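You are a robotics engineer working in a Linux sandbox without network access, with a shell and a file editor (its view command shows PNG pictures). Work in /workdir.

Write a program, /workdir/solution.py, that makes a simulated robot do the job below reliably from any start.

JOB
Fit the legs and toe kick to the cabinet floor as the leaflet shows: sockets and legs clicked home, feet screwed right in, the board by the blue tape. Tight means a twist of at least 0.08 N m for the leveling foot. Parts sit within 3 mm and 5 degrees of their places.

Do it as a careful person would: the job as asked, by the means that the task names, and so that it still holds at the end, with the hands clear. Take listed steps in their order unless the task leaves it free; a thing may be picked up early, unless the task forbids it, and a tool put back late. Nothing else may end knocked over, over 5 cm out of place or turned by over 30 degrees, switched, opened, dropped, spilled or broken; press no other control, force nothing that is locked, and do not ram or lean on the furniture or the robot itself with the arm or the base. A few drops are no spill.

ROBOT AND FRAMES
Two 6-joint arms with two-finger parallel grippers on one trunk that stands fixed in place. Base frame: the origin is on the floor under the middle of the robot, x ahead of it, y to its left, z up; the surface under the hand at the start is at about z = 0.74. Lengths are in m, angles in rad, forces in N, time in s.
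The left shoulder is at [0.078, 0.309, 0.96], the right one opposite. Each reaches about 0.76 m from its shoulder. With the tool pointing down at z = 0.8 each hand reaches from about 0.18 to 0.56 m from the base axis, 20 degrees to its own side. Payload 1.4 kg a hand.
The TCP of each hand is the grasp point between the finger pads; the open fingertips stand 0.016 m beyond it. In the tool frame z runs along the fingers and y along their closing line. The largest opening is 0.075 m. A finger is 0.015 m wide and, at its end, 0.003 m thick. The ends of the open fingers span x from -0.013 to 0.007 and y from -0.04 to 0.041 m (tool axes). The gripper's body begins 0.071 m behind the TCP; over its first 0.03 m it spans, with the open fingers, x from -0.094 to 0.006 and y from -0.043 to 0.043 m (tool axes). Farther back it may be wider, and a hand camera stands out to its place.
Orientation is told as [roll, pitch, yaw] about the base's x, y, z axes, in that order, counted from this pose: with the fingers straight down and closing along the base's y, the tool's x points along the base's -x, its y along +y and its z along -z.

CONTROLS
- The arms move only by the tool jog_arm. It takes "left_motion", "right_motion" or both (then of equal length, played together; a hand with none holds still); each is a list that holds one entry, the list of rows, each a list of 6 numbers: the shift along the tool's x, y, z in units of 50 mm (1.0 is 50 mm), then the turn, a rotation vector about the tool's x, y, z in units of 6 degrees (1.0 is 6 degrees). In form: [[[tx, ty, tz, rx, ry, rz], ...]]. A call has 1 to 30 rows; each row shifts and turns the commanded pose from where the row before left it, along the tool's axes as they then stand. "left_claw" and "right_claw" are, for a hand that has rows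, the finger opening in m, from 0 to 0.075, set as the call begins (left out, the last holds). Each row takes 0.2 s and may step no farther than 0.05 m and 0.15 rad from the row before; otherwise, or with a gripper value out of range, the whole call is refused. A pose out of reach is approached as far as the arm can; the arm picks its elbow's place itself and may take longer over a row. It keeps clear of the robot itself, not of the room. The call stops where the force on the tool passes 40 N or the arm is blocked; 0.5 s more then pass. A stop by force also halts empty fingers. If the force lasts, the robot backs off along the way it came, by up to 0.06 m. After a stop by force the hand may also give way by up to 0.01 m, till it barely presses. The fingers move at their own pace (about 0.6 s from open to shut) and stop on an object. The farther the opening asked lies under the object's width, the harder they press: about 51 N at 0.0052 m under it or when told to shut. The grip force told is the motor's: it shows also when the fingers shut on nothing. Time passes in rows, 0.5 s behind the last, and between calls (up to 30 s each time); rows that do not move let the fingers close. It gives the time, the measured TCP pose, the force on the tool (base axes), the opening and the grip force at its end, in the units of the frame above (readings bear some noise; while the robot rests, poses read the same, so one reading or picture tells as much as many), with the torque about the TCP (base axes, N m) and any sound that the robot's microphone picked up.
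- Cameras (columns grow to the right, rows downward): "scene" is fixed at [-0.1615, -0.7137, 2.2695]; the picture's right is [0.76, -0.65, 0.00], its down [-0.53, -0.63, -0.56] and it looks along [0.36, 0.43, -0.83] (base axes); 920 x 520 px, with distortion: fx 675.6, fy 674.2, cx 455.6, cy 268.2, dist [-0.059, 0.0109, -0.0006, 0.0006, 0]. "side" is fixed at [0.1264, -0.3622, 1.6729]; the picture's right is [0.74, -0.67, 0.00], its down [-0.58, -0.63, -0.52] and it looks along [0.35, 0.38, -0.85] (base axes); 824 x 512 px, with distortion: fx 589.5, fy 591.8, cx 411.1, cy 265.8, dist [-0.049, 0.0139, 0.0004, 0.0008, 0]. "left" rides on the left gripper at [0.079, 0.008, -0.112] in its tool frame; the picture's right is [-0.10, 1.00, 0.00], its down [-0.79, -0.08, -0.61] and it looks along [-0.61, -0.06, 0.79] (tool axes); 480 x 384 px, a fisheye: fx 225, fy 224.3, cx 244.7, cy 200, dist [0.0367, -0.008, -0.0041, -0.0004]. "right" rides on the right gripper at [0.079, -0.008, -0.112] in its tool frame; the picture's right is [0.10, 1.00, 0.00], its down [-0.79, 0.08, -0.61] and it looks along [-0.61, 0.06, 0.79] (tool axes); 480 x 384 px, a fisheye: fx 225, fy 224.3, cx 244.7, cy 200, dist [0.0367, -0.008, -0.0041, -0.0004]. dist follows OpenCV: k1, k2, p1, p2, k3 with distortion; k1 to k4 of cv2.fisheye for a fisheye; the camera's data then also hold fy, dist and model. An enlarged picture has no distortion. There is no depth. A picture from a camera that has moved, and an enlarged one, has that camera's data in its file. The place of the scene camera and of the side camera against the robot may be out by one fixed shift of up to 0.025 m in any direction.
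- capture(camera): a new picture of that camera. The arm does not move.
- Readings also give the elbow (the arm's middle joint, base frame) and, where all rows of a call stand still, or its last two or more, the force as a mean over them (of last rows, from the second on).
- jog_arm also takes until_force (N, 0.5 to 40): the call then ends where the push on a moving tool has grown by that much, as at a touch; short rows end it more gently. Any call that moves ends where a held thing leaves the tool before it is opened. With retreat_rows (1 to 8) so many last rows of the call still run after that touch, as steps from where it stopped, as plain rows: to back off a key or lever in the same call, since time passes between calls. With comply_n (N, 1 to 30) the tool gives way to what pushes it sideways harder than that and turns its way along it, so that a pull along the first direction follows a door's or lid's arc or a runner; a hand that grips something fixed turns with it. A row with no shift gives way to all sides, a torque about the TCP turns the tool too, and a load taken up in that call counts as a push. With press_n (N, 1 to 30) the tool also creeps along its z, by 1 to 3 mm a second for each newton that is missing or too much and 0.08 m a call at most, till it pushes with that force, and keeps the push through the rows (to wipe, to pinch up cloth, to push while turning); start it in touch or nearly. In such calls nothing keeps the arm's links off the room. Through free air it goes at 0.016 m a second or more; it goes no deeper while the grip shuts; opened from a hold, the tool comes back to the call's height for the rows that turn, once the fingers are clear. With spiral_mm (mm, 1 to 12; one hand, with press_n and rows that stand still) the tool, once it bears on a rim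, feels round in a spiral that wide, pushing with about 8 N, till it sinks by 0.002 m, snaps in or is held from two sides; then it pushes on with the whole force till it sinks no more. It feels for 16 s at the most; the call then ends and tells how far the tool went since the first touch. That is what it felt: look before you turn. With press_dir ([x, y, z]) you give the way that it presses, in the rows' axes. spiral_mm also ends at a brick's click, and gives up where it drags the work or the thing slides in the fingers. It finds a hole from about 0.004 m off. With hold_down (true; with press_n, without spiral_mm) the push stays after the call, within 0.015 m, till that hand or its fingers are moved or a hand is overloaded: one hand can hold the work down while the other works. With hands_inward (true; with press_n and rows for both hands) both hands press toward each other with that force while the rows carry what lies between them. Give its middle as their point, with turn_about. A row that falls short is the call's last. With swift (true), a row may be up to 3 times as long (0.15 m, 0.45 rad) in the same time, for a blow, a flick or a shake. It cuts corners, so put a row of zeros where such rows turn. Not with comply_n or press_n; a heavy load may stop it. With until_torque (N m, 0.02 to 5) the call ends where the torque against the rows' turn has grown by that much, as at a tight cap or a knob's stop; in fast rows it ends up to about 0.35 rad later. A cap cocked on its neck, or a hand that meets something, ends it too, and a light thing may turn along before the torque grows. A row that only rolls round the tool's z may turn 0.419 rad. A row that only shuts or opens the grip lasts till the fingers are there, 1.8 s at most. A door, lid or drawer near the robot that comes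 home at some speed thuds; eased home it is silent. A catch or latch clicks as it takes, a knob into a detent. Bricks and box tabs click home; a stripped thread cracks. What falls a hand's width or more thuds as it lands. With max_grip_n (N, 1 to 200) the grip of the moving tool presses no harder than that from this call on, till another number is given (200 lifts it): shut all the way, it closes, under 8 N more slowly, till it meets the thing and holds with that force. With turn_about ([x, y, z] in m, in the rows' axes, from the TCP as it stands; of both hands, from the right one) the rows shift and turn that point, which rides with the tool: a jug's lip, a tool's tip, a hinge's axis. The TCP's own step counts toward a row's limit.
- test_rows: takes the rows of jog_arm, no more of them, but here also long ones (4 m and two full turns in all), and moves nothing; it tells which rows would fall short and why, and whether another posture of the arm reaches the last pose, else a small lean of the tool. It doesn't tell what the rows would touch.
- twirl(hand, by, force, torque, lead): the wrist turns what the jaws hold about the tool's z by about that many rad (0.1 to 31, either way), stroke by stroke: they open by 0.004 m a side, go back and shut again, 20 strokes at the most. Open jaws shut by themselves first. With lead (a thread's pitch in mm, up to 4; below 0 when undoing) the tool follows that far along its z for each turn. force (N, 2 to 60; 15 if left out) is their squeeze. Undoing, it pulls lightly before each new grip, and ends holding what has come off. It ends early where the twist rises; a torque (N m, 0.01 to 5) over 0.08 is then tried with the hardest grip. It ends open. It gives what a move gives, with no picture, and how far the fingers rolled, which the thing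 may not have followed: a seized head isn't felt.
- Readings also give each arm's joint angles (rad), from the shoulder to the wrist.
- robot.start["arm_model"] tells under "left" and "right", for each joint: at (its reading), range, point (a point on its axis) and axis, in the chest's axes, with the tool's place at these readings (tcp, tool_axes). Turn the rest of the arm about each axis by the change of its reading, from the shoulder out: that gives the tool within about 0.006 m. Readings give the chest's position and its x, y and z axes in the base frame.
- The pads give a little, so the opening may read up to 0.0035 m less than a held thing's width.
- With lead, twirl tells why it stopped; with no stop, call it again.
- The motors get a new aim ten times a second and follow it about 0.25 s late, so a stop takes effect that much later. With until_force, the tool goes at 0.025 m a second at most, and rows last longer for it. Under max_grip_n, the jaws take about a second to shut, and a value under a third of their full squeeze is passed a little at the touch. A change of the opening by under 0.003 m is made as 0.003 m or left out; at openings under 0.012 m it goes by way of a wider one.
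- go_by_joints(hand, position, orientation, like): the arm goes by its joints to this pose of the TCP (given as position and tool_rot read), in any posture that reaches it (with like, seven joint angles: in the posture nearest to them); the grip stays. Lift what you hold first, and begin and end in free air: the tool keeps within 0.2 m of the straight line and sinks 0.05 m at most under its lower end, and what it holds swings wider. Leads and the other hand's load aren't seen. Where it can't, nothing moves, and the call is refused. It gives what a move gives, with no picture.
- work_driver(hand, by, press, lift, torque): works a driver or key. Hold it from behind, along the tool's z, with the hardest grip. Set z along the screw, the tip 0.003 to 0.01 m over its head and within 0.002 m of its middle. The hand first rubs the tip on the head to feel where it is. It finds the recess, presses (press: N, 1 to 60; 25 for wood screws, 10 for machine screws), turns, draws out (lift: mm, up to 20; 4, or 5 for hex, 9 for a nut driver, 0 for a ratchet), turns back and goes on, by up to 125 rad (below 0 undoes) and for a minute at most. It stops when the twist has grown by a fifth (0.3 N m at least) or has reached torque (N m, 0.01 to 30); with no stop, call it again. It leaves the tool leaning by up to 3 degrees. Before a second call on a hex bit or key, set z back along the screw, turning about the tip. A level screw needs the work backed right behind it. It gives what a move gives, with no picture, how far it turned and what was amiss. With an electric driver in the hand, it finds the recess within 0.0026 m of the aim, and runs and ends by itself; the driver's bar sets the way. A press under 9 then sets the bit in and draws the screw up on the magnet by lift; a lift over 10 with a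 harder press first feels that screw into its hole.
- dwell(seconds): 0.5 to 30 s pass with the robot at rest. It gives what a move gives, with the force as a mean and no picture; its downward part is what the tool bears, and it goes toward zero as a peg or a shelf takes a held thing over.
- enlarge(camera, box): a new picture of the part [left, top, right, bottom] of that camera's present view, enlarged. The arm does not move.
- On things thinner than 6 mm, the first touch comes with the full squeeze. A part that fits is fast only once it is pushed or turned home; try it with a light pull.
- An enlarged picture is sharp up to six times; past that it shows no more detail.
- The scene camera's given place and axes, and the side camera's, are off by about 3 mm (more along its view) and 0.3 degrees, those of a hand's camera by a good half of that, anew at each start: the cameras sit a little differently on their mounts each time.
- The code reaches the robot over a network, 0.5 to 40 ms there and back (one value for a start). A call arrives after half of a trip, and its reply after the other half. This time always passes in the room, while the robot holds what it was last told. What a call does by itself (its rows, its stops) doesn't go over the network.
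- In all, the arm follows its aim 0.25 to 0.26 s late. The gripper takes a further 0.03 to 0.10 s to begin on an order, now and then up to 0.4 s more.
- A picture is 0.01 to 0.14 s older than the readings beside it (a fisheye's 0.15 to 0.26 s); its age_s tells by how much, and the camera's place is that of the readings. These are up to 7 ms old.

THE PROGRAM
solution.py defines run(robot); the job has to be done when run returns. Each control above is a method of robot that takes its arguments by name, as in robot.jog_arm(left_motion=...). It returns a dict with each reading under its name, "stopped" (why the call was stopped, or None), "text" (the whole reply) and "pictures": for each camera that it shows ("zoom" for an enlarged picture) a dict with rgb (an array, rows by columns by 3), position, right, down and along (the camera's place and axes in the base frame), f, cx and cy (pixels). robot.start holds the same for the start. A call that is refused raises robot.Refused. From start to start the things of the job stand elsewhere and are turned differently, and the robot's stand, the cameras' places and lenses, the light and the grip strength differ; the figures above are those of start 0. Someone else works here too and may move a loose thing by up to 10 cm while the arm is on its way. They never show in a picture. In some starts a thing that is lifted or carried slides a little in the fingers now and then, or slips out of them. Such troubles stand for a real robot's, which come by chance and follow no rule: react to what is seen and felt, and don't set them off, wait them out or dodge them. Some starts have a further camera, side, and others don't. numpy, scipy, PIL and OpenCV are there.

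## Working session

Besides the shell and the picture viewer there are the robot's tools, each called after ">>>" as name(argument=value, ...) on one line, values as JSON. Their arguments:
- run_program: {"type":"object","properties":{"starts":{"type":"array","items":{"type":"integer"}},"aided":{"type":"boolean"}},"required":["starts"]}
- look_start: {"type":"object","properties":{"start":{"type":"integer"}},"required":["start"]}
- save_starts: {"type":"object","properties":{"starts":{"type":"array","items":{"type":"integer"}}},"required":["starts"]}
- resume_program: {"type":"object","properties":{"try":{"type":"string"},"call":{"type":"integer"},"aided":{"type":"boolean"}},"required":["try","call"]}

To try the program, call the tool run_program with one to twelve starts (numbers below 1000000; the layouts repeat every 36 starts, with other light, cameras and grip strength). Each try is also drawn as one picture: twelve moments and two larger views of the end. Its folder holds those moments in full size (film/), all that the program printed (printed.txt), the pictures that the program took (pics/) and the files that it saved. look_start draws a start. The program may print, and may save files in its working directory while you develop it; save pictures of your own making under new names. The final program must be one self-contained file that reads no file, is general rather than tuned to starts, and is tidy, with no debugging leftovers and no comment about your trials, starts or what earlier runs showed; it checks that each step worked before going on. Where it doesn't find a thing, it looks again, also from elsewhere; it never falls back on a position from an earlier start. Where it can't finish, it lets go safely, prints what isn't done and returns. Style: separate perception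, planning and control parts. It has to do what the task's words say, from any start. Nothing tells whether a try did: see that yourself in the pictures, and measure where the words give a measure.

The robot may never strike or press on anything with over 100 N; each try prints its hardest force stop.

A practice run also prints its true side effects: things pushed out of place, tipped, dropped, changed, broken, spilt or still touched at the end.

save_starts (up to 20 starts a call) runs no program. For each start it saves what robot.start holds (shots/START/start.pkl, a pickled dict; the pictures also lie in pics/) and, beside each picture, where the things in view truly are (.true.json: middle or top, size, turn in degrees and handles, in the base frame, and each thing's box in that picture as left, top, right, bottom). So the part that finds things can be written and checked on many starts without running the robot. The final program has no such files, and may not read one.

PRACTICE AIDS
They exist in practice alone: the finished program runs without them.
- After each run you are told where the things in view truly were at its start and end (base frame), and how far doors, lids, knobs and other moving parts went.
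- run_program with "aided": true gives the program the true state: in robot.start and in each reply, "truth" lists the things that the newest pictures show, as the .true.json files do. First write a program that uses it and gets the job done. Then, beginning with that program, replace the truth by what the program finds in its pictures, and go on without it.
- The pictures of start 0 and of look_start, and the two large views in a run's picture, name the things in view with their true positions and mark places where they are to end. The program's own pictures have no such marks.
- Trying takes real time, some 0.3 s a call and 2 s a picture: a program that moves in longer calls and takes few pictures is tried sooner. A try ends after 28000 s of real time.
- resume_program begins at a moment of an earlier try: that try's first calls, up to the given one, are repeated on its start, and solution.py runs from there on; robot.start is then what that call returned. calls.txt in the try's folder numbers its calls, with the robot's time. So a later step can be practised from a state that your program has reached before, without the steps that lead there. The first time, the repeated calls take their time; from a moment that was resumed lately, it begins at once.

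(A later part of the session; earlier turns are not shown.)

View /workdir/runs/065_start235/film.png

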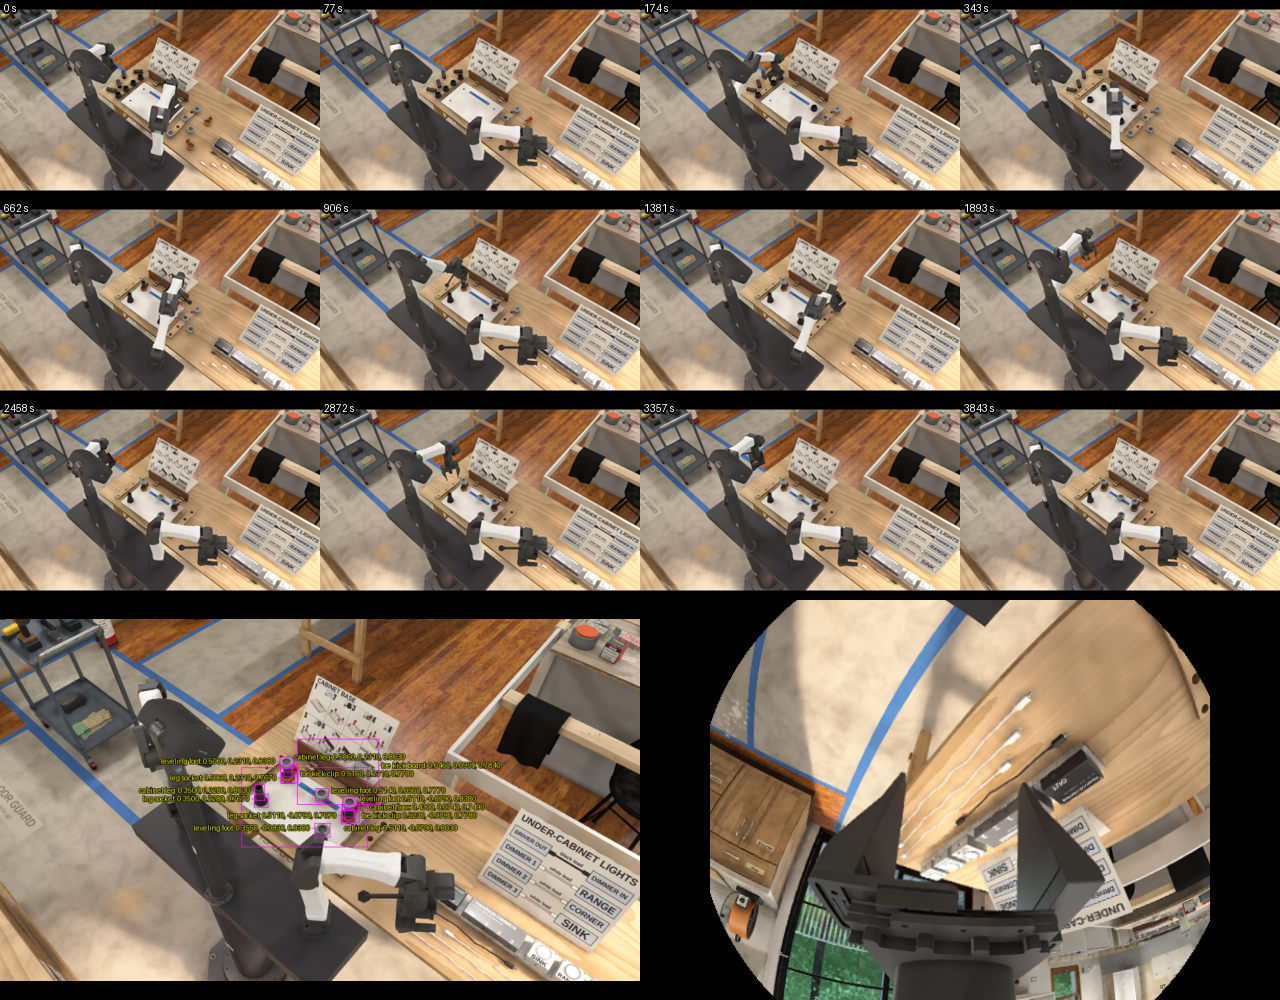

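```bash
cd /workdir; ls; wc src/*; cat src/a_base.py
```

```text
__pycache__
b1.py
b2.py
b3.py
b3_0.pkl
b3_1.pkl
b4.py
b5.py
bev.pkl
c1.py
c2.py
c3.py
c4.py
c5.py
c6.py
cal.pkl
cal2.pkl
dev_1.py
dev_2.py
dev_b.py
dev_c.py
dev_f.py
dev_head.py
dev_k.py
dev_lean.py
dev_main.py
dev_r.py
dev_s.py
dev_survey.py
dev_t.py
dev_x.py
dev_y.py
devcam.py
devexp.py
devkin.py
devlib.py
dv.sh
e1.py
e2.py
ed.py
go.sh
h1.py
h10.py
h2.py
h3.py
h4.py
h5.py
h6.py
h7.py
h8.py
h9.py
i1.py
i2.py
j1.py
j2.py
j3.py
j4.py
j5.py
j6.pkl
j6.py
j7.py
j8.py
j9.py
k1.py
k2.py
k3.py
k4.py
k5.py
k6.py
ld.py
lg.sh
lib_truth.py
log.txt
m0.txt
m1.txt
m18.py
m2.txt
mk.sh
mock.py
mont.py
p1.py
p2.py
pics
q1.py
q10.py
q11.py
q2.py
q3.py
q4.py
q5.py
q6.py
q7.py
q8.py
q9.py
runs
shots
show_truth.py
sol.py
sol_old.py
solution.py
src
src_bak1
src_bak10
src_bak11
src_bak12
src_bak13
src_bak14
src_bak15
src_bak16
src_bak17
src_bak18
src_bak19
src_bak2
src_bak3
src_bak4
src_bak5
src_bak6
src_bak7
src_bak8
src_bak9
start0
t1.py
t2.py
t3.py
t4.py
t5.py
t6.py
t7.py
t8.py
t9.py
u1.py
u2.py
u3.py
u4.py
u5.py
u6.py
u7.py
u8.py
u9.py
v
w0.py
w1.py
w2.py
w3.py
w4.py
w5.py
w6.py
w7.py
x1.py
x10.py
x11.py
x12.py
x13.py
x14.py
x15.py
x16.py
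x17.py
x18.py
x19.py
x2.py
x20.py
x21.py
x22.py
x23.py
x24.py
x25.py
x26.py
x27.py
x28.py
x29.py
x3.py
x30.py
x31.py
x32.py
x33.py
x34.py
x35.py
x4.py
x40.py
x41.py
x42.py
x43.py
x44.py
x45.py
x46.py
x47.py
x5.py
x6.py
x7.py
x8.py
x9.py
y1.py
y2.py
z1.py
z2.py
z3.py
z4.py
z5.py
   487   3435  24658 src/a_base.py
   476   3381  27803 src/b_see.py
   545   4468  34305 src/c_plan.py
   319   1993  17160 src/d_act.py
   450   3086  27539 src/e_job.py
   535   3271  28031 src/f_fit.py
   184    745   7897 src/g_job.py
  2996  20379 167393 total
"""Fit four sockets, two clips, four legs, four feet and the toe kick board to a cabinet floor.

The file has five parts: geometry and models, perception, planning, control, and the job itself.
Lengths are in metres and angles in radians; a pose is a 4 x 4 matrix in the base frame.
"""
import itertools
import re
from contextlib import contextmanager, suppress
from dataclasses import dataclass
from functools import cached_property

import cv2
import numpy as np
from scipy.ndimage import gaussian_filter1d
from scipy.optimize import least_squares
from scipy.spatial.transform import Rotation

# ======================================================================================
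# Geometry and models
# ======================================================================================

MM = 0.001
DEG = np.pi / 180
UP = np.array([0.0, 0.0, 1.0])
TABLE_Z = 0.74
PANEL_Z = 0.758


class Setback(Exception):
    """A step did not work out; it may be tried again."""


def unit(vectors):
    return vectors / (np.linalg.norm(vectors, axis=-1, keepdims=True) + 1e-12)


def wrap(angle):
    return (angle + np.pi) % (2 * np.pi) - np.pi


def shift(x=0.0, y=0.0, z=0.0):
    """Translation, or a stack of them."""
    offset = np.stack(np.broadcast_arrays(x, y, z), -1)
    poses = np.tile(np.eye(4), offset.shape[:-1] + (1, 1))
    poses[..., :3, 3] = offset
    return poses


def turn(axis, angle):
    """Rotation about the axis 'x', 'y' or 'z', or a stack of them."""
    i, j = {"x": (1, 2), "y": (2, 0), "z": (0, 1)}[axis]
    poses = np.tile(np.eye(4), np.shape(angle) + (1, 1))
    poses[..., i, i] = poses[..., j, j] = np.cos(angle)
    poses[..., j, i] = np.sin(angle)
    poses[..., i, j] = -np.sin(angle)
    return poses


FINGERS_DOWN = turn("y", np.pi)
inverse = np.linalg.inv


def apply(pose, points):
    return points @ np.swapaxes(pose[..., :3, :3], -1, -2) + (pose[:3, 3] if pose.ndim == 2 else pose[..., None, :3, 3])


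def place_of(pose):
    return pose[..., :3, 3]


def yaw_of(pose):
    return np.arctan2(pose[1, 0], pose[0, 0])


def rotation_vector(matrix):
    return Rotation.from_matrix(matrix[..., :3, :3]).as_rotvec()


def moved(pose, twist, pivot=None):
    """The pose turned by twist[3:] about the pivot (its own origin if none) and shifted by twist[:3]."""
    pivot = place_of(pose) if pivot is None else pivot
    motion = np.eye(4)
    motion[:3, :3] = Rotation.from_rotvec(twist[3:]).as_matrix()
    motion[:3, 3] = pivot + twist[:3] - motion[:3, :3] @ pivot
    return motion @ pose


def twist_between(start, end):
    """The twist for which moved(start, twist) is end."""
    return np.concatenate([place_of(end) - place_of(start), rotation_vector(end @ inverse(start))], -1)


def between(start, end, length, angle):
    """Evenly spaced poses after the start and up to the end, no farther apart than the length and the angle."""
    twist = twist_between(start, end)
    count = 1 + int(max(np.linalg.norm(twist[:3]) / length, np.linalg.norm(twist[3:]) / angle))
    return [moved(start, twist * (k + 1) / count) for k in range(count)]


def turn_between(start, end):
    """The shortest rotation vector that takes one direction to another."""
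    axis = np.cross(start, end)
    return unit(axis) * np.arctan2(np.linalg.norm(axis), start @ end)


def lean_of(pose, other=np.eye(4)):
    """The angle between the z axes of two poses."""
    return np.arccos(np.clip(pose[:3, 2] @ other[:3, 2], -1, 1))


def level(pose, height):
    """The upright pose with the same place and heading, at the given height."""
    return shift(pose[0, 3], pose[1, 3], height) @ turn("z", yaw_of(pose))


class Solid:
    """A box, or the upright cylinder that fits into it; given in millimetres."""

    def __init__(self, x, y, z, round_=False):
        low, high = np.array([x, y, z], float).T * MM
        self.middle, self.half, self.round = (low + high) / 2, (high - low) / 2, round_

    def distance(self, points):
        """Signed distance of points from the surface."""
        over = np.abs(points - self.middle)
        if self.round:
            over = [np.hypot(over[..., 0], over[..., 1]) - self.half[0], over[..., 2] - self.half[2]]
        else:
            over = [over[..., i] - self.half[i] for i in range(3)]
        return np.sqrt(sum(np.maximum(o, 0) ** 2 for o in over)) + np.minimum(np.maximum.reduce(over), 0)

    def entry(self, eye, rays, shrink):
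        """Multiple of each ray at which it enters the solid; infinite where it misses."""
        eye, half = eye - self.middle, self.half - shrink
        rays = np.where(np.abs(rays) < 1e-9, 1e-9, rays)
        near, far = (-np.sign(rays) * half - eye) / rays, (np.sign(rays) * half - eye) / rays
        if self.round:
            square, along = (rays[:, :2] ** 2).sum(1), rays[:, :2] @ eye[:2]
            root = along ** 2 - square * (eye[:2] @ eye[:2] - half[0] ** 2)
            reach = np.sign(root) * np.sqrt(np.abs(root))
            near[:, 0], far[:, 0] = (-along - reach) / square, (-along + reach) / square
        near, far = near.max(1), far.min(1)
        return np.where((near < far) & (far > 0), near, np.inf)

    def corners(self):
        if self.round:
            ring = circle(self.half[0] / MM, 0, 24)[:, :3]
            return np.vstack([ring - self.half * UP, ring + self.half * UP]) + self.middle
        return self.middle + self.half * np.array(list(itertools.product((-1, 1), repeat=3)))

    def edges(self, spacing):
        """Points along the sharp edges, each with its tangent."""
        if self.round:
            radius = self.half[0] / MM
            return np.vstack([circle(radius, (self.middle[2] + side * self.half[2]) / MM, int(6.3 * radius / spacing))
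                              for side in (-1, 1)])
        return np.vstack([line(a / MM, b / MM, spacing) for a, b in itertools.combinations(self.corners(), 2)
                          if np.count_nonzero(a - b) == 1 and np.linalg.norm(a - b) > 8 * MM])


def cylinder(radius, bottom, top):
    return Solid((-radius, radius), (-radius, radius), (bottom, top), round_=True)


def circle(radius, height, count, middle=(0, 0)):
    """Rows of point and tangent, anticlockwise round a level circle given in millimetres."""
    angle = (np.arange(count) + 0.5) * 2 * np.pi / count
    cos, sin = np.cos(angle), np.sin(angle)
    points = np.c_[middle[0] + radius * cos, middle[1] + radius * sin, np.full(count, height)]
    return np.c_[points * MM, -sin, cos, np.zeros(count)]


def line(start, end, spacing):
    """Rows of point and tangent along a straight edge given in millimetres."""
    start, span = np.array(start, float), np.subtract(end, start)
    count = max(2, int(np.linalg.norm(span) / spacing))
    points = start + (np.arange(count)[:, None] + 0.5) / count * span
    return np.c_[points * MM, np.tile(unit(span), (count, 1))]


def rectangle(x, y, spacing, z=0):
    corners = [(x[0], y[0], z), (x[1], y[0], z), (x[1], y[1], z), (x[0], y[1], z)]
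    return np.vstack([line(corners[i - 1], corners[i], spacing) for i in range(4)])


def reverse(edges):
    return edges * [1, 1, 1, -1, -1, -1]


class Shape:
    """A kind of thing: its solids, the edges that a camera sees on it and how it may come to rest.

    Each tint weighs the logarithms of red, green and blue so that the thing stands out from some
    background. A flat shape is seen by its marks alone, which have the thing on their left.
    Besides upright, it may rest in the attitudes that a tilt and a spin before it give, in degrees.
    The grain is how closely its edges can be expected to fit a picture, in millimetres.
    """

    def __init__(self, name, solids, tints=(0, 0, 0), marks=(), spacing=3.0, flat=False, rests=(), grain=0.35):
        self.name, self.solids, self.flat, self.grain = name, solids, flat, grain * MM
        self.tints, self.spacing = np.array(tints, np.float32, ndmin=2), spacing
        self.rests = [turn("y", tilt * DEG) @ turn("z", spin * DEG) for tilt, spin in [(0, 0), *rests]]
        self.edges = np.vstack(list(marks) + ([] if flat else [solid.edges(spacing) for solid in solids]))
        self.corners = np.vstack([solid.corners() for solid in solids])
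        self.middle = (self.corners.min(0) + self.corners.max(0)) / 2
        self.radius = np.linalg.norm(self.corners - self.middle, axis=1).max()
        self.round = all(solid.round for solid in solids)
        if solids[0].round:
            self.middle = self.middle * UP

    def distance(self, points):
        return np.minimum.reduce([solid.distance(points) for solid in self.solids])

    def entry(self, eye, rays, shrink=0.0):
        return np.minimum.reduce([solid.entry(eye, rays, shrink) for solid in self.solids])

    def contrast(self, change):
        """How well a change of the colours' logarithms suits a step from the background onto this shape."""
        return (change @ self.tints.T).max(-1)

    def resting(self, spot, support, rest, yaw=0.0):
        """The pose in which it rests in that attitude on a level support, with its middle over the spot."""
        pose = turn("z", yaw) @ rest
        return shift(*(spot[:2] - apply(pose, self.middle)[:2]), support - apply(pose, self.corners)[:, 2].min()) @ pose


# Holes in the panel's frame: x along its length, y toward the blue tape, z up from its top face.
HOLES = {"left tape-side": (-155, 78), "right tape-side": (155, 78), "left plain": (-155, -78), "right plain": (155, -78)}
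CLIP_HOLES = [name for name, (_, y) in HOLES.items() if y > 0]
DARK = [(-0.4, -0.4, -0.4), (-1.2, -0.3, 0.7)]
ORANGE = [(4, -4, 0), (0, 4, -4)]  # in strong light it looks yellow

PANEL = Shape("cabinet floor", [Solid((-205, 205), (-135, 135), (-18, 0))], [(0.6, 0, 1.4), (-2, 0, 2)], flat=True, marks=[
    *[rectangle((-205, 205), (-135, 135), 5, z) for z in (0, -18)], reverse(rectangle((-100, 100), (75, 99), 5)),
    *[reverse(circle(7.4, 0, 14, hole)) for hole in HOLES.values()]])
PANEL_FACE = np.vstack([rectangle((inset - 205, 205 - inset), (inset - 135, 135 - inset), 14)[:, :3] for inset in (22, 70, 115)])
SOCKET = Shape("socket", [cylinder(21, 18, 42.8), cylinder(27, 13.8, 18), cylinder(7, 0.7, 13.8)], DARK,
               [circle(16.4, 42.4, 30)], rests=[(32, 0), (103, 0), (180, 0)])
LEG = Shape("leg", [cylinder(16, 0.8, 79.2)], DARK, [circle(11.3, 79.2, 24)], rests=[(90, 0)])  # its upper end is the open one
LEG_FLIPPED = shift(0, 0, 80 * MM) @ turn("x", np.pi)
FOOT = Shape("foot", [cylinder(25.3, 25, 37.8), cylinder(10.9, 0.8, 25)], [(-3, 0, 3), (-3, -1.5, 3)],
             [circle(15.7, 38, 30)], rests=[(60, 0), (180, 0)])
CLIP = Shape("clip", [cylinder(25.5, 0, 18)] + [Solid((-12, 12), y, (0, top)) for y, top in [
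    ((27.2, 48.5), 4), ((27.2, 31.2), 24), ((44.5, 48.5), 24), ((27.2, 28), 30.2), ((47.7, 48.5), 30.2)]],
    ORANGE, [circle(21.5, 18, 40)], rests=[(90, -17), (90, -163), (167, 90), (90, -90)])
FITTED_TINTS = [ORANGE[0], (3, 0, -1.5)]  # a fitted clip may be seen against the board
FITTED_CLIP = Shape("clip", CLIP.solids, FITTED_TINTS, [circle(21.5, 18, 40)])
CLIP_RING, CLIP_CHANNEL = Shape("ring", CLIP.solids[:1], FITTED_TINTS), Shape("channel", CLIP.solids[1:], FITTED_TINTS)
BOARD = Shape("board", [Solid((-205, 205), (-6, 6), (0, 88))], (6, -9.6, 3.6), spacing=6, grain=0.7, marks=[
    line((x, *start), (x, *end), spacing) for x in (-205, 205) for start, end, spacing in [
        ((-6, 0), (-6, 88), 5), ((6, 0), (6, 88), 5), ((-6, 0), (6, 0), 1.2), ((-6, 88), (6, 88), 1.2)]])
LEAFLET = Shape("leaflet", [Solid((-215, 215), (-25, 305), (-110, 6))], (0.6, 0, 1.4), [rectangle((-210, 210), (0, 297), 6)], 6, flat=True)
LEAFLET_LEAN = shift(0, 0, 18 * MM) @ turn("x", 61 * DEG)
RACK = Shape("rack", [Solid((-20, 20), (-175, 175), (0, 15))], spacing=99)
ROBOT_BEAM = Shape("robot", [Solid((-100, 155), (-420, 420), (770, 865)), Solid((-100, 40), (-60, 60), (770, 1600))], spacing=999)

# Height of each part's origin over the panel when it is home, and how deep it goes into what takes it.
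HOME_HEIGHT = {SOCKET: -13 * MM, CLIP: 5 * MM, LEG: 5 * MM, FOOT: 61 * MM, BOARD: 9 * MM}
DEPTH = {SOCKET: 13 * MM, CLIP: 25 * MM, LEG: 25 * MM, FOOT: 24 * MM, BOARD: 27 * MM}
PLACES = {SOCKET: list(HOLES), CLIP: CLIP_HOLES, LEG: list(HOLES), FOOT: list(HOLES), BOARD: [None]}  # in the leaflet's order
CLICKING = (SOCKET, LEG)
RECEIVER = {CLIP: SOCKET, LEG: SOCKET, FOOT: LEG}
TIPS = {BOARD: np.array([(-0.155, 0, 0), (0.155, 0, 0)])}  # the points that go in first, where that is not the origin
STRIP_SPAN = 540 * MM  # between the two strips in which sockets and feet are laid out
CHANNEL = 37.8 * MM  # from the middle of a clip's ring to the middle of its channel
CLIP_LEAD = 3 * DEG  # a clip is set this far anticlockwise of its home, since tightening the foot takes it along
THREAD_LENGTH, THREAD_PITCH = 9 * MM, 3 * MM
FOOT_WIDTH, FOOT_GRIP = 50.5 * MM, 31.5 * MM  # of the rim by which a foot is turned, and its height on the foot


@dataclass(eq=False)
class Thing:
    shape: Shape
    pose: np.ndarray
    ends_known: bool = True  # false for a leg that may lie the other way round

    @property
    def middle(self):
        return apply(self.pose, self.shape.middle)

    def sunk_into(self, home):
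        """Whether it stands in that home, if not all the way down."""
        x, y, z = place_of(inverse(home) @ self.pose)
        return np.hypot(x, y) < 6 * MM and z < DEPTH[self.shape] - 3 * MM and lean_of(self.pose, home) < 7 * DEG


class World:
    """What the robot believes to be where."""

    def __init__(self):
        self.panel = None
        self.panel_origin = None  # where it lay at first
        self.loose = []
        self.fitted = {}  # (shape, hole) -> Thing; the board has no hole
        self.last_seen = None  # where a part that has gone astray was last seen
        self.let_downs = []  # spots at which a closer look did not bear a part out
        self.turned = dict.fromkeys(HOLES, 0.0)  # how far each foot has been turned
        self.tight = set()  # the holes whose feet are tight
        self.screwed = set()  # those at which, besides, any clip stands right
        self.fixtures = [Thing(ROBOT_BEAM, np.eye(4))]
        self.ground = TABLE_Z + 0.09  # the hands stay over this height until the table has been looked over

    def things(self, without=()):
        every = self.fixtures + self.loose + list(self.fitted.values()) + ([self.panel] if self.panel else [])
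        return [thing for thing in every if thing not in without]

    @contextmanager
    def hands_over(self, height):
        """Keep the hands that far over the table, on which things may stand unknown."""
        ground, self.ground = self.ground, max(self.ground, TABLE_Z + height)
        try:
            yield
        finally:
            self.ground = ground

    def lose(self, thing):
        """Strike a thing off, to be looked for again."""
        self.loose = [other for other in self.loose if other is not thing]
        self.last_seen = thing.middle

    def misleading(self, spot):
        """Whether something at a spot has more than once been taken for a part."""
        return sum(np.linalg.norm(spot - other) < 25 * MM for other in self.let_downs) > 1

    def unfit(self, shape, hole):
        """Note that a part is not home, though it should still be at its place."""
        self.loose.append(self.fitted.pop((shape, hole)))

    def at_hand(self, shape):
        return [thing for thing in self.loose if thing.shape is shape]

    def missing(self, shape):
        """How many parts of a shape are not accounted for."""
        return len(PLACES[shape]) - sum(thing.shape is shape for thing in self.things())

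    def home(self, shape, hole):
        """The pose in which a part is to end."""
        x, y = np.array(HOLES[hole]) * MM if hole else (0.0, HOLES[CLIP_HOLES[0]][1] * MM + CHANNEL)
        return self.panel.pose @ shift(x, y, HOME_HEIGHT[shape])

    def move_panel(self, pose):
        for thing in self.fitted.values():
            thing.pose = pose @ inverse(self.panel.pose) @ thing.pose
        self.panel.pose = pose

    def support(self, spot):
        """Height of the surface under a spot."""
        local = apply(inverse(level(self.panel.pose, PANEL_Z)), np.r_[spot[:2], PANEL_Z])
        return PANEL_Z if PANEL.distance(local) < 1e-6 else TABLE_Z


# The hand in its tool frame, in millimetres: a finger's outline as x, z and thickness, and the body.
FINGER = np.array([(-6, 16, 3), (7, 16, 3), (7, -10, 8), (-28, -10, 8), (-50, -35, 19), (7, -50, 26), (-70, -47, 26),
                   (-95, -55, 26), (-95, -72, 26), (7, -72, 26)]) * MM
HAND_BODY = Solid((-95, 9), (-50, 50), (-125, -66))
FINGER_BALLS = np.array([(-4.5, 14.5, 1.5), (5.5, 14.5, 1.5), (4.5, 5, 2.5), (-12, 5, 2.5), (3.5, -7, 3.5), (-21, -7, 3.5),
                         (1, -20, 6), (-14, -20, 6), (-29, -20, 6), (-3, -36, 10), (-21, -36, 10), (-38, -36, 10),
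                         (-5, -55, 12), (-27, -55, 12), (-50, -55, 12), (-70, -58, 11), (-87, -62, 8)]) * MM
BODY_BALLS = np.array([(x, y, -78, 14) for x in (-6, -31, -56, -81) for y in (-31, 0, 31)] + [
    (-44, 0, -110, 34), (-44, 0, -140, 34), (-44, 0, -170, 42), (-84, 0, -101, 16), (10, 0, -126, 12), (35, 0, -126, 12),
    (60, 0, -126, 12), (88, 4, -123, 16), (88, -4, -123, 16)]) * MM
HAND = Shape("hand", [HAND_BODY, Solid((-40, 9), (-18, 18), (-66, 16)), Solid((-85, 105), (-30, 30), (-170, -100))], spacing=99)
LINK = Shape("link", [Solid((-42, 42), (-42, 42), (-42, 42))], spacing=99)
WIDEST = 0.075
FINGERTIP = np.array([0, 0, 16]) * MM
SHUT_TIPS = np.array(list(itertools.product((-6, 7), (-3, 3), (16,)))) * MM


def hand_balls(opening):
    """Rows of x, y, z and radius that fill out the hand."""
    x, z, radius = FINGER_BALLS.T
    return np.vstack([np.c_[x, side * (opening / 2 + radius), z, radius] for side in (-1, 1)] + [BODY_BALLS])


class Linkage:
    """An arm's geometry, and how its true joints and camera differ from those that are read."""

    SHOULDER_Z, SHOULDER_OUT, UPPER, LOWER, BEND, WRIST = 0.96, 0.02, 0.264, 0.25224, 0.24017, 0.0741
    TOOL = np.array([0.0439, 0.0, 0.1663])
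    LOW = np.array([-2.583, -1.536, BEND + 0.12, -1.536, 0.035, -2.059])
    HIGH = np.array([3.019, 2.059, 2.97, 1.536, 3.107, 2.059])
    FOLD = np.array([0, -0.49, 1, -0.51, 0, 0])  # bends the elbow so that the hand draws straight in
    # Radians by which each joint gives under a newton metre: in its motor, and in its link, where no reading shows it.
    MOTOR_GIVE = 1 / np.array([400, 350, 350, 13, 13, 13])
    MOST_GIVE = 0.33  # the robot takes a wrist that gives more than this for blocked
    LINK_GIVE = np.array([1, 1, 1, 0, 0, 0]) / 1000
    # Expected size of the errors: joint zeros, sag of two joints, a shift of the whole, the camera's mount.
    ERROR_SIZE = np.r_[np.array([0.7, 0.8, 0.8, 4, 3, 3.5, 0.6, 0.6]) * DEG, np.array([25, 15, 12, 1.7, 1.7, 1.7]) * MM, [0.17 * DEG] * 3]
    USUAL = np.array([0.3, 0.6, 1.75, 0.8, np.pi / 2, 0.3])  # in such a posture they nearly cancel at the fingers

    def __init__(self, side):
        self.sense = {"left": -1, "right": 1}[side]
        self.base = np.array([0.06, -0.3 * self.sense, self.SHOULDER_Z])
        self.errors = np.zeros(len(self.ERROR_SIZE))

    def joint_places(self, joints):
        """Elbow, wrist, and the joint that carries the hand."""
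        yaw, upper, elbow, wrist = np.moveaxis(joints, -1, 0)[:4]
        slope = np.stack([upper, upper + elbow - self.BEND, upper + elbow + wrist], -1)
        lengths = np.array([self.UPPER, self.LOWER, self.WRIST])
        out, up = self.SHOULDER_OUT + np.cumsum(lengths * np.sin(slope), -1), np.cumsum(lengths * np.cos(slope), -1)
        yaw = self.sense * yaw[..., None]
        return self.base + np.stack([out * np.cos(yaw), out * np.sin(yaw), up], -1)

    def forward(self, joints):
        yaw, upper, elbow, wrist, swing, roll = np.moveaxis(joints, -1, 0)
        pose = (turn("z", self.sense * yaw) @ turn("y", upper + elbow + wrist - np.pi)
                @ turn("x", self.sense * (np.pi / 2 - swing)) @ turn("z", -self.sense * roll) @ FINGERS_DOWN)
        pose[..., :3, 3] = self.joint_places(joints)[..., 2, :] + pose[..., :3, :3] @ self.TOOL
        return pose

    def backward(self, pose):
        """Joint angles for a tool pose; past its reach the elbow's angle goes below its range."""
        centre = place_of(pose) - pose[..., :3, :3] @ self.TOOL - self.base
        yaw = np.arctan2(centre[..., 1], centre[..., 0])
        local = turn("z", -yaw) @ pose @ FINGERS_DOWN
        slope = np.arctan2(local[..., 0, 2], local[..., 2, 2]) + np.pi
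        out = np.hypot(centre[..., 0], centre[..., 1]) - self.SHOULDER_OUT - self.WRIST * np.sin(slope)
        up = centre[..., 2] - self.WRIST * np.cos(slope)
        cosine = (out ** 2 + up ** 2 - self.UPPER ** 2 - self.LOWER ** 2) / (2 * self.UPPER * self.LOWER)
        bend = np.arccos(np.clip(cosine, -1, 1)) - np.maximum(cosine - 1, 0)
        upper = np.arctan2(out, up) - np.arctan2(self.LOWER * np.sin(bend), self.UPPER + self.LOWER * np.cos(bend))
        swing = np.pi / 2 + self.sense * np.arcsin(np.clip(local[..., 1, 2], -1, 1))
        roll = -self.sense * np.arctan2(local[..., 1, 0], local[..., 1, 1])
        return np.stack([self.sense * yaw, upper, bend + self.BEND, slope - upper - bend - self.BEND, swing, roll], -1)

    def jacobian(self, joints):
        """Columns of the tool's twist for a unit turn of each joint."""
        return twist_between(self.forward(joints), self.forward(joints + 1e-5 * np.eye(6))).T / 1e-5

    def within_reach(self, pose):
        """The pose, or else the nearest one that the joints' ranges allow."""
        joints = self.backward(pose)
        if self.slack(joints) > 0:
            return pose
        low = self.low(joints)
        fit = least_squares(lambda angles: twist_between(self.forward(angles), pose) * [1, 1, 1, 0.2, 0.2, 0.2],
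                            np.clip(joints, low + 0.01, self.HIGH - 0.01), bounds=(low, self.HIGH), max_nfev=20)
        return self.forward(fit.x)

    def torques(self, joints, push, point):
        """The joints' torques with which the hand pushes so at a point of its tool frame."""
        poses = self.true_pose(joints[..., None, :] + 1e-5 * np.eye(7, 6))
        places = place_of(poses) + np.einsum("...jab,...b->...ja", poses[..., :3, :3], point)
        return (places[..., :6, :] - places[..., 6:, :]) @ push / 1e-5

    def room(self, joints, senses):
        """How far each joint's aim may lead in that sense."""
        return np.minimum(np.where(senses > 0, self.HIGH - joints, joints - self.LOW) - 0.01, self.MOST_GIVE)

    def joint_error(self, joints):
        error = np.zeros(joints.shape) + self.errors[:6]
        forearm = np.sin(joints[..., 1] + joints[..., 2] - self.BEND)
        error[..., 1] += self.errors[6] * (np.sin(joints[..., 1]) + 0.6 * forearm)
        error[..., 2] += self.errors[7] * forearm
        return error

    def straightest(self, joints):
        """The elbow's bend at which the arm reaches farthest: the greater its errors that way, the sooner it falls short."""
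        outward = unit(self.joint_places(joints)[..., 1, :] - self.base)
        return np.sqrt(np.abs(outward @ self.errors[8:11]) / 0.135)[..., None]

    def true_pose(self, joints):
        """Where the tool is when the joints read so."""
        bend = joints[..., 2:3] - self.BEND
        fold = np.sqrt(bend ** 2 + self.straightest(joints) ** 4 / (bend ** 2 + 0.05)) - np.abs(bend)
        return shift(*self.errors[8:11]) @ self.forward(joints + self.joint_error(joints) + fold * self.FOLD)

    def read_joints(self, pose):
        """What the joints read when the tool is truly there."""
        joints = self.backward(shift(*-self.errors[8:11]) @ pose)
        joints = joints - self.joint_error(joints)
        folded = joints[..., 2:3] - self.BEND
        half = (np.maximum(folded, 0) ** 2 + 0.05) / 2
        bend = np.sqrt(np.maximum(half + np.sqrt(np.maximum(half ** 2 - self.straightest(joints) ** 4, 0)) - 0.05, 0))
        return joints + np.minimum(bend - folded, 0) * self.FOLD

    def camera_pose(self, joints, mount):
        return self.true_pose(joints) @ moved(mount, self.errors[11:])

    def low(self, joints):
        """The lower ends of the joints' useful ranges near that posture."""
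        return np.maximum(self.LOW, np.where(self.FOLD == 1, self.BEND + self.straightest(joints), -np.inf))

    def slack(self, joints):
        """How far the nearest joint is from the end of its range."""
        return np.minimum(joints - self.low(joints), self.HIGH - joints).min(-1)
```

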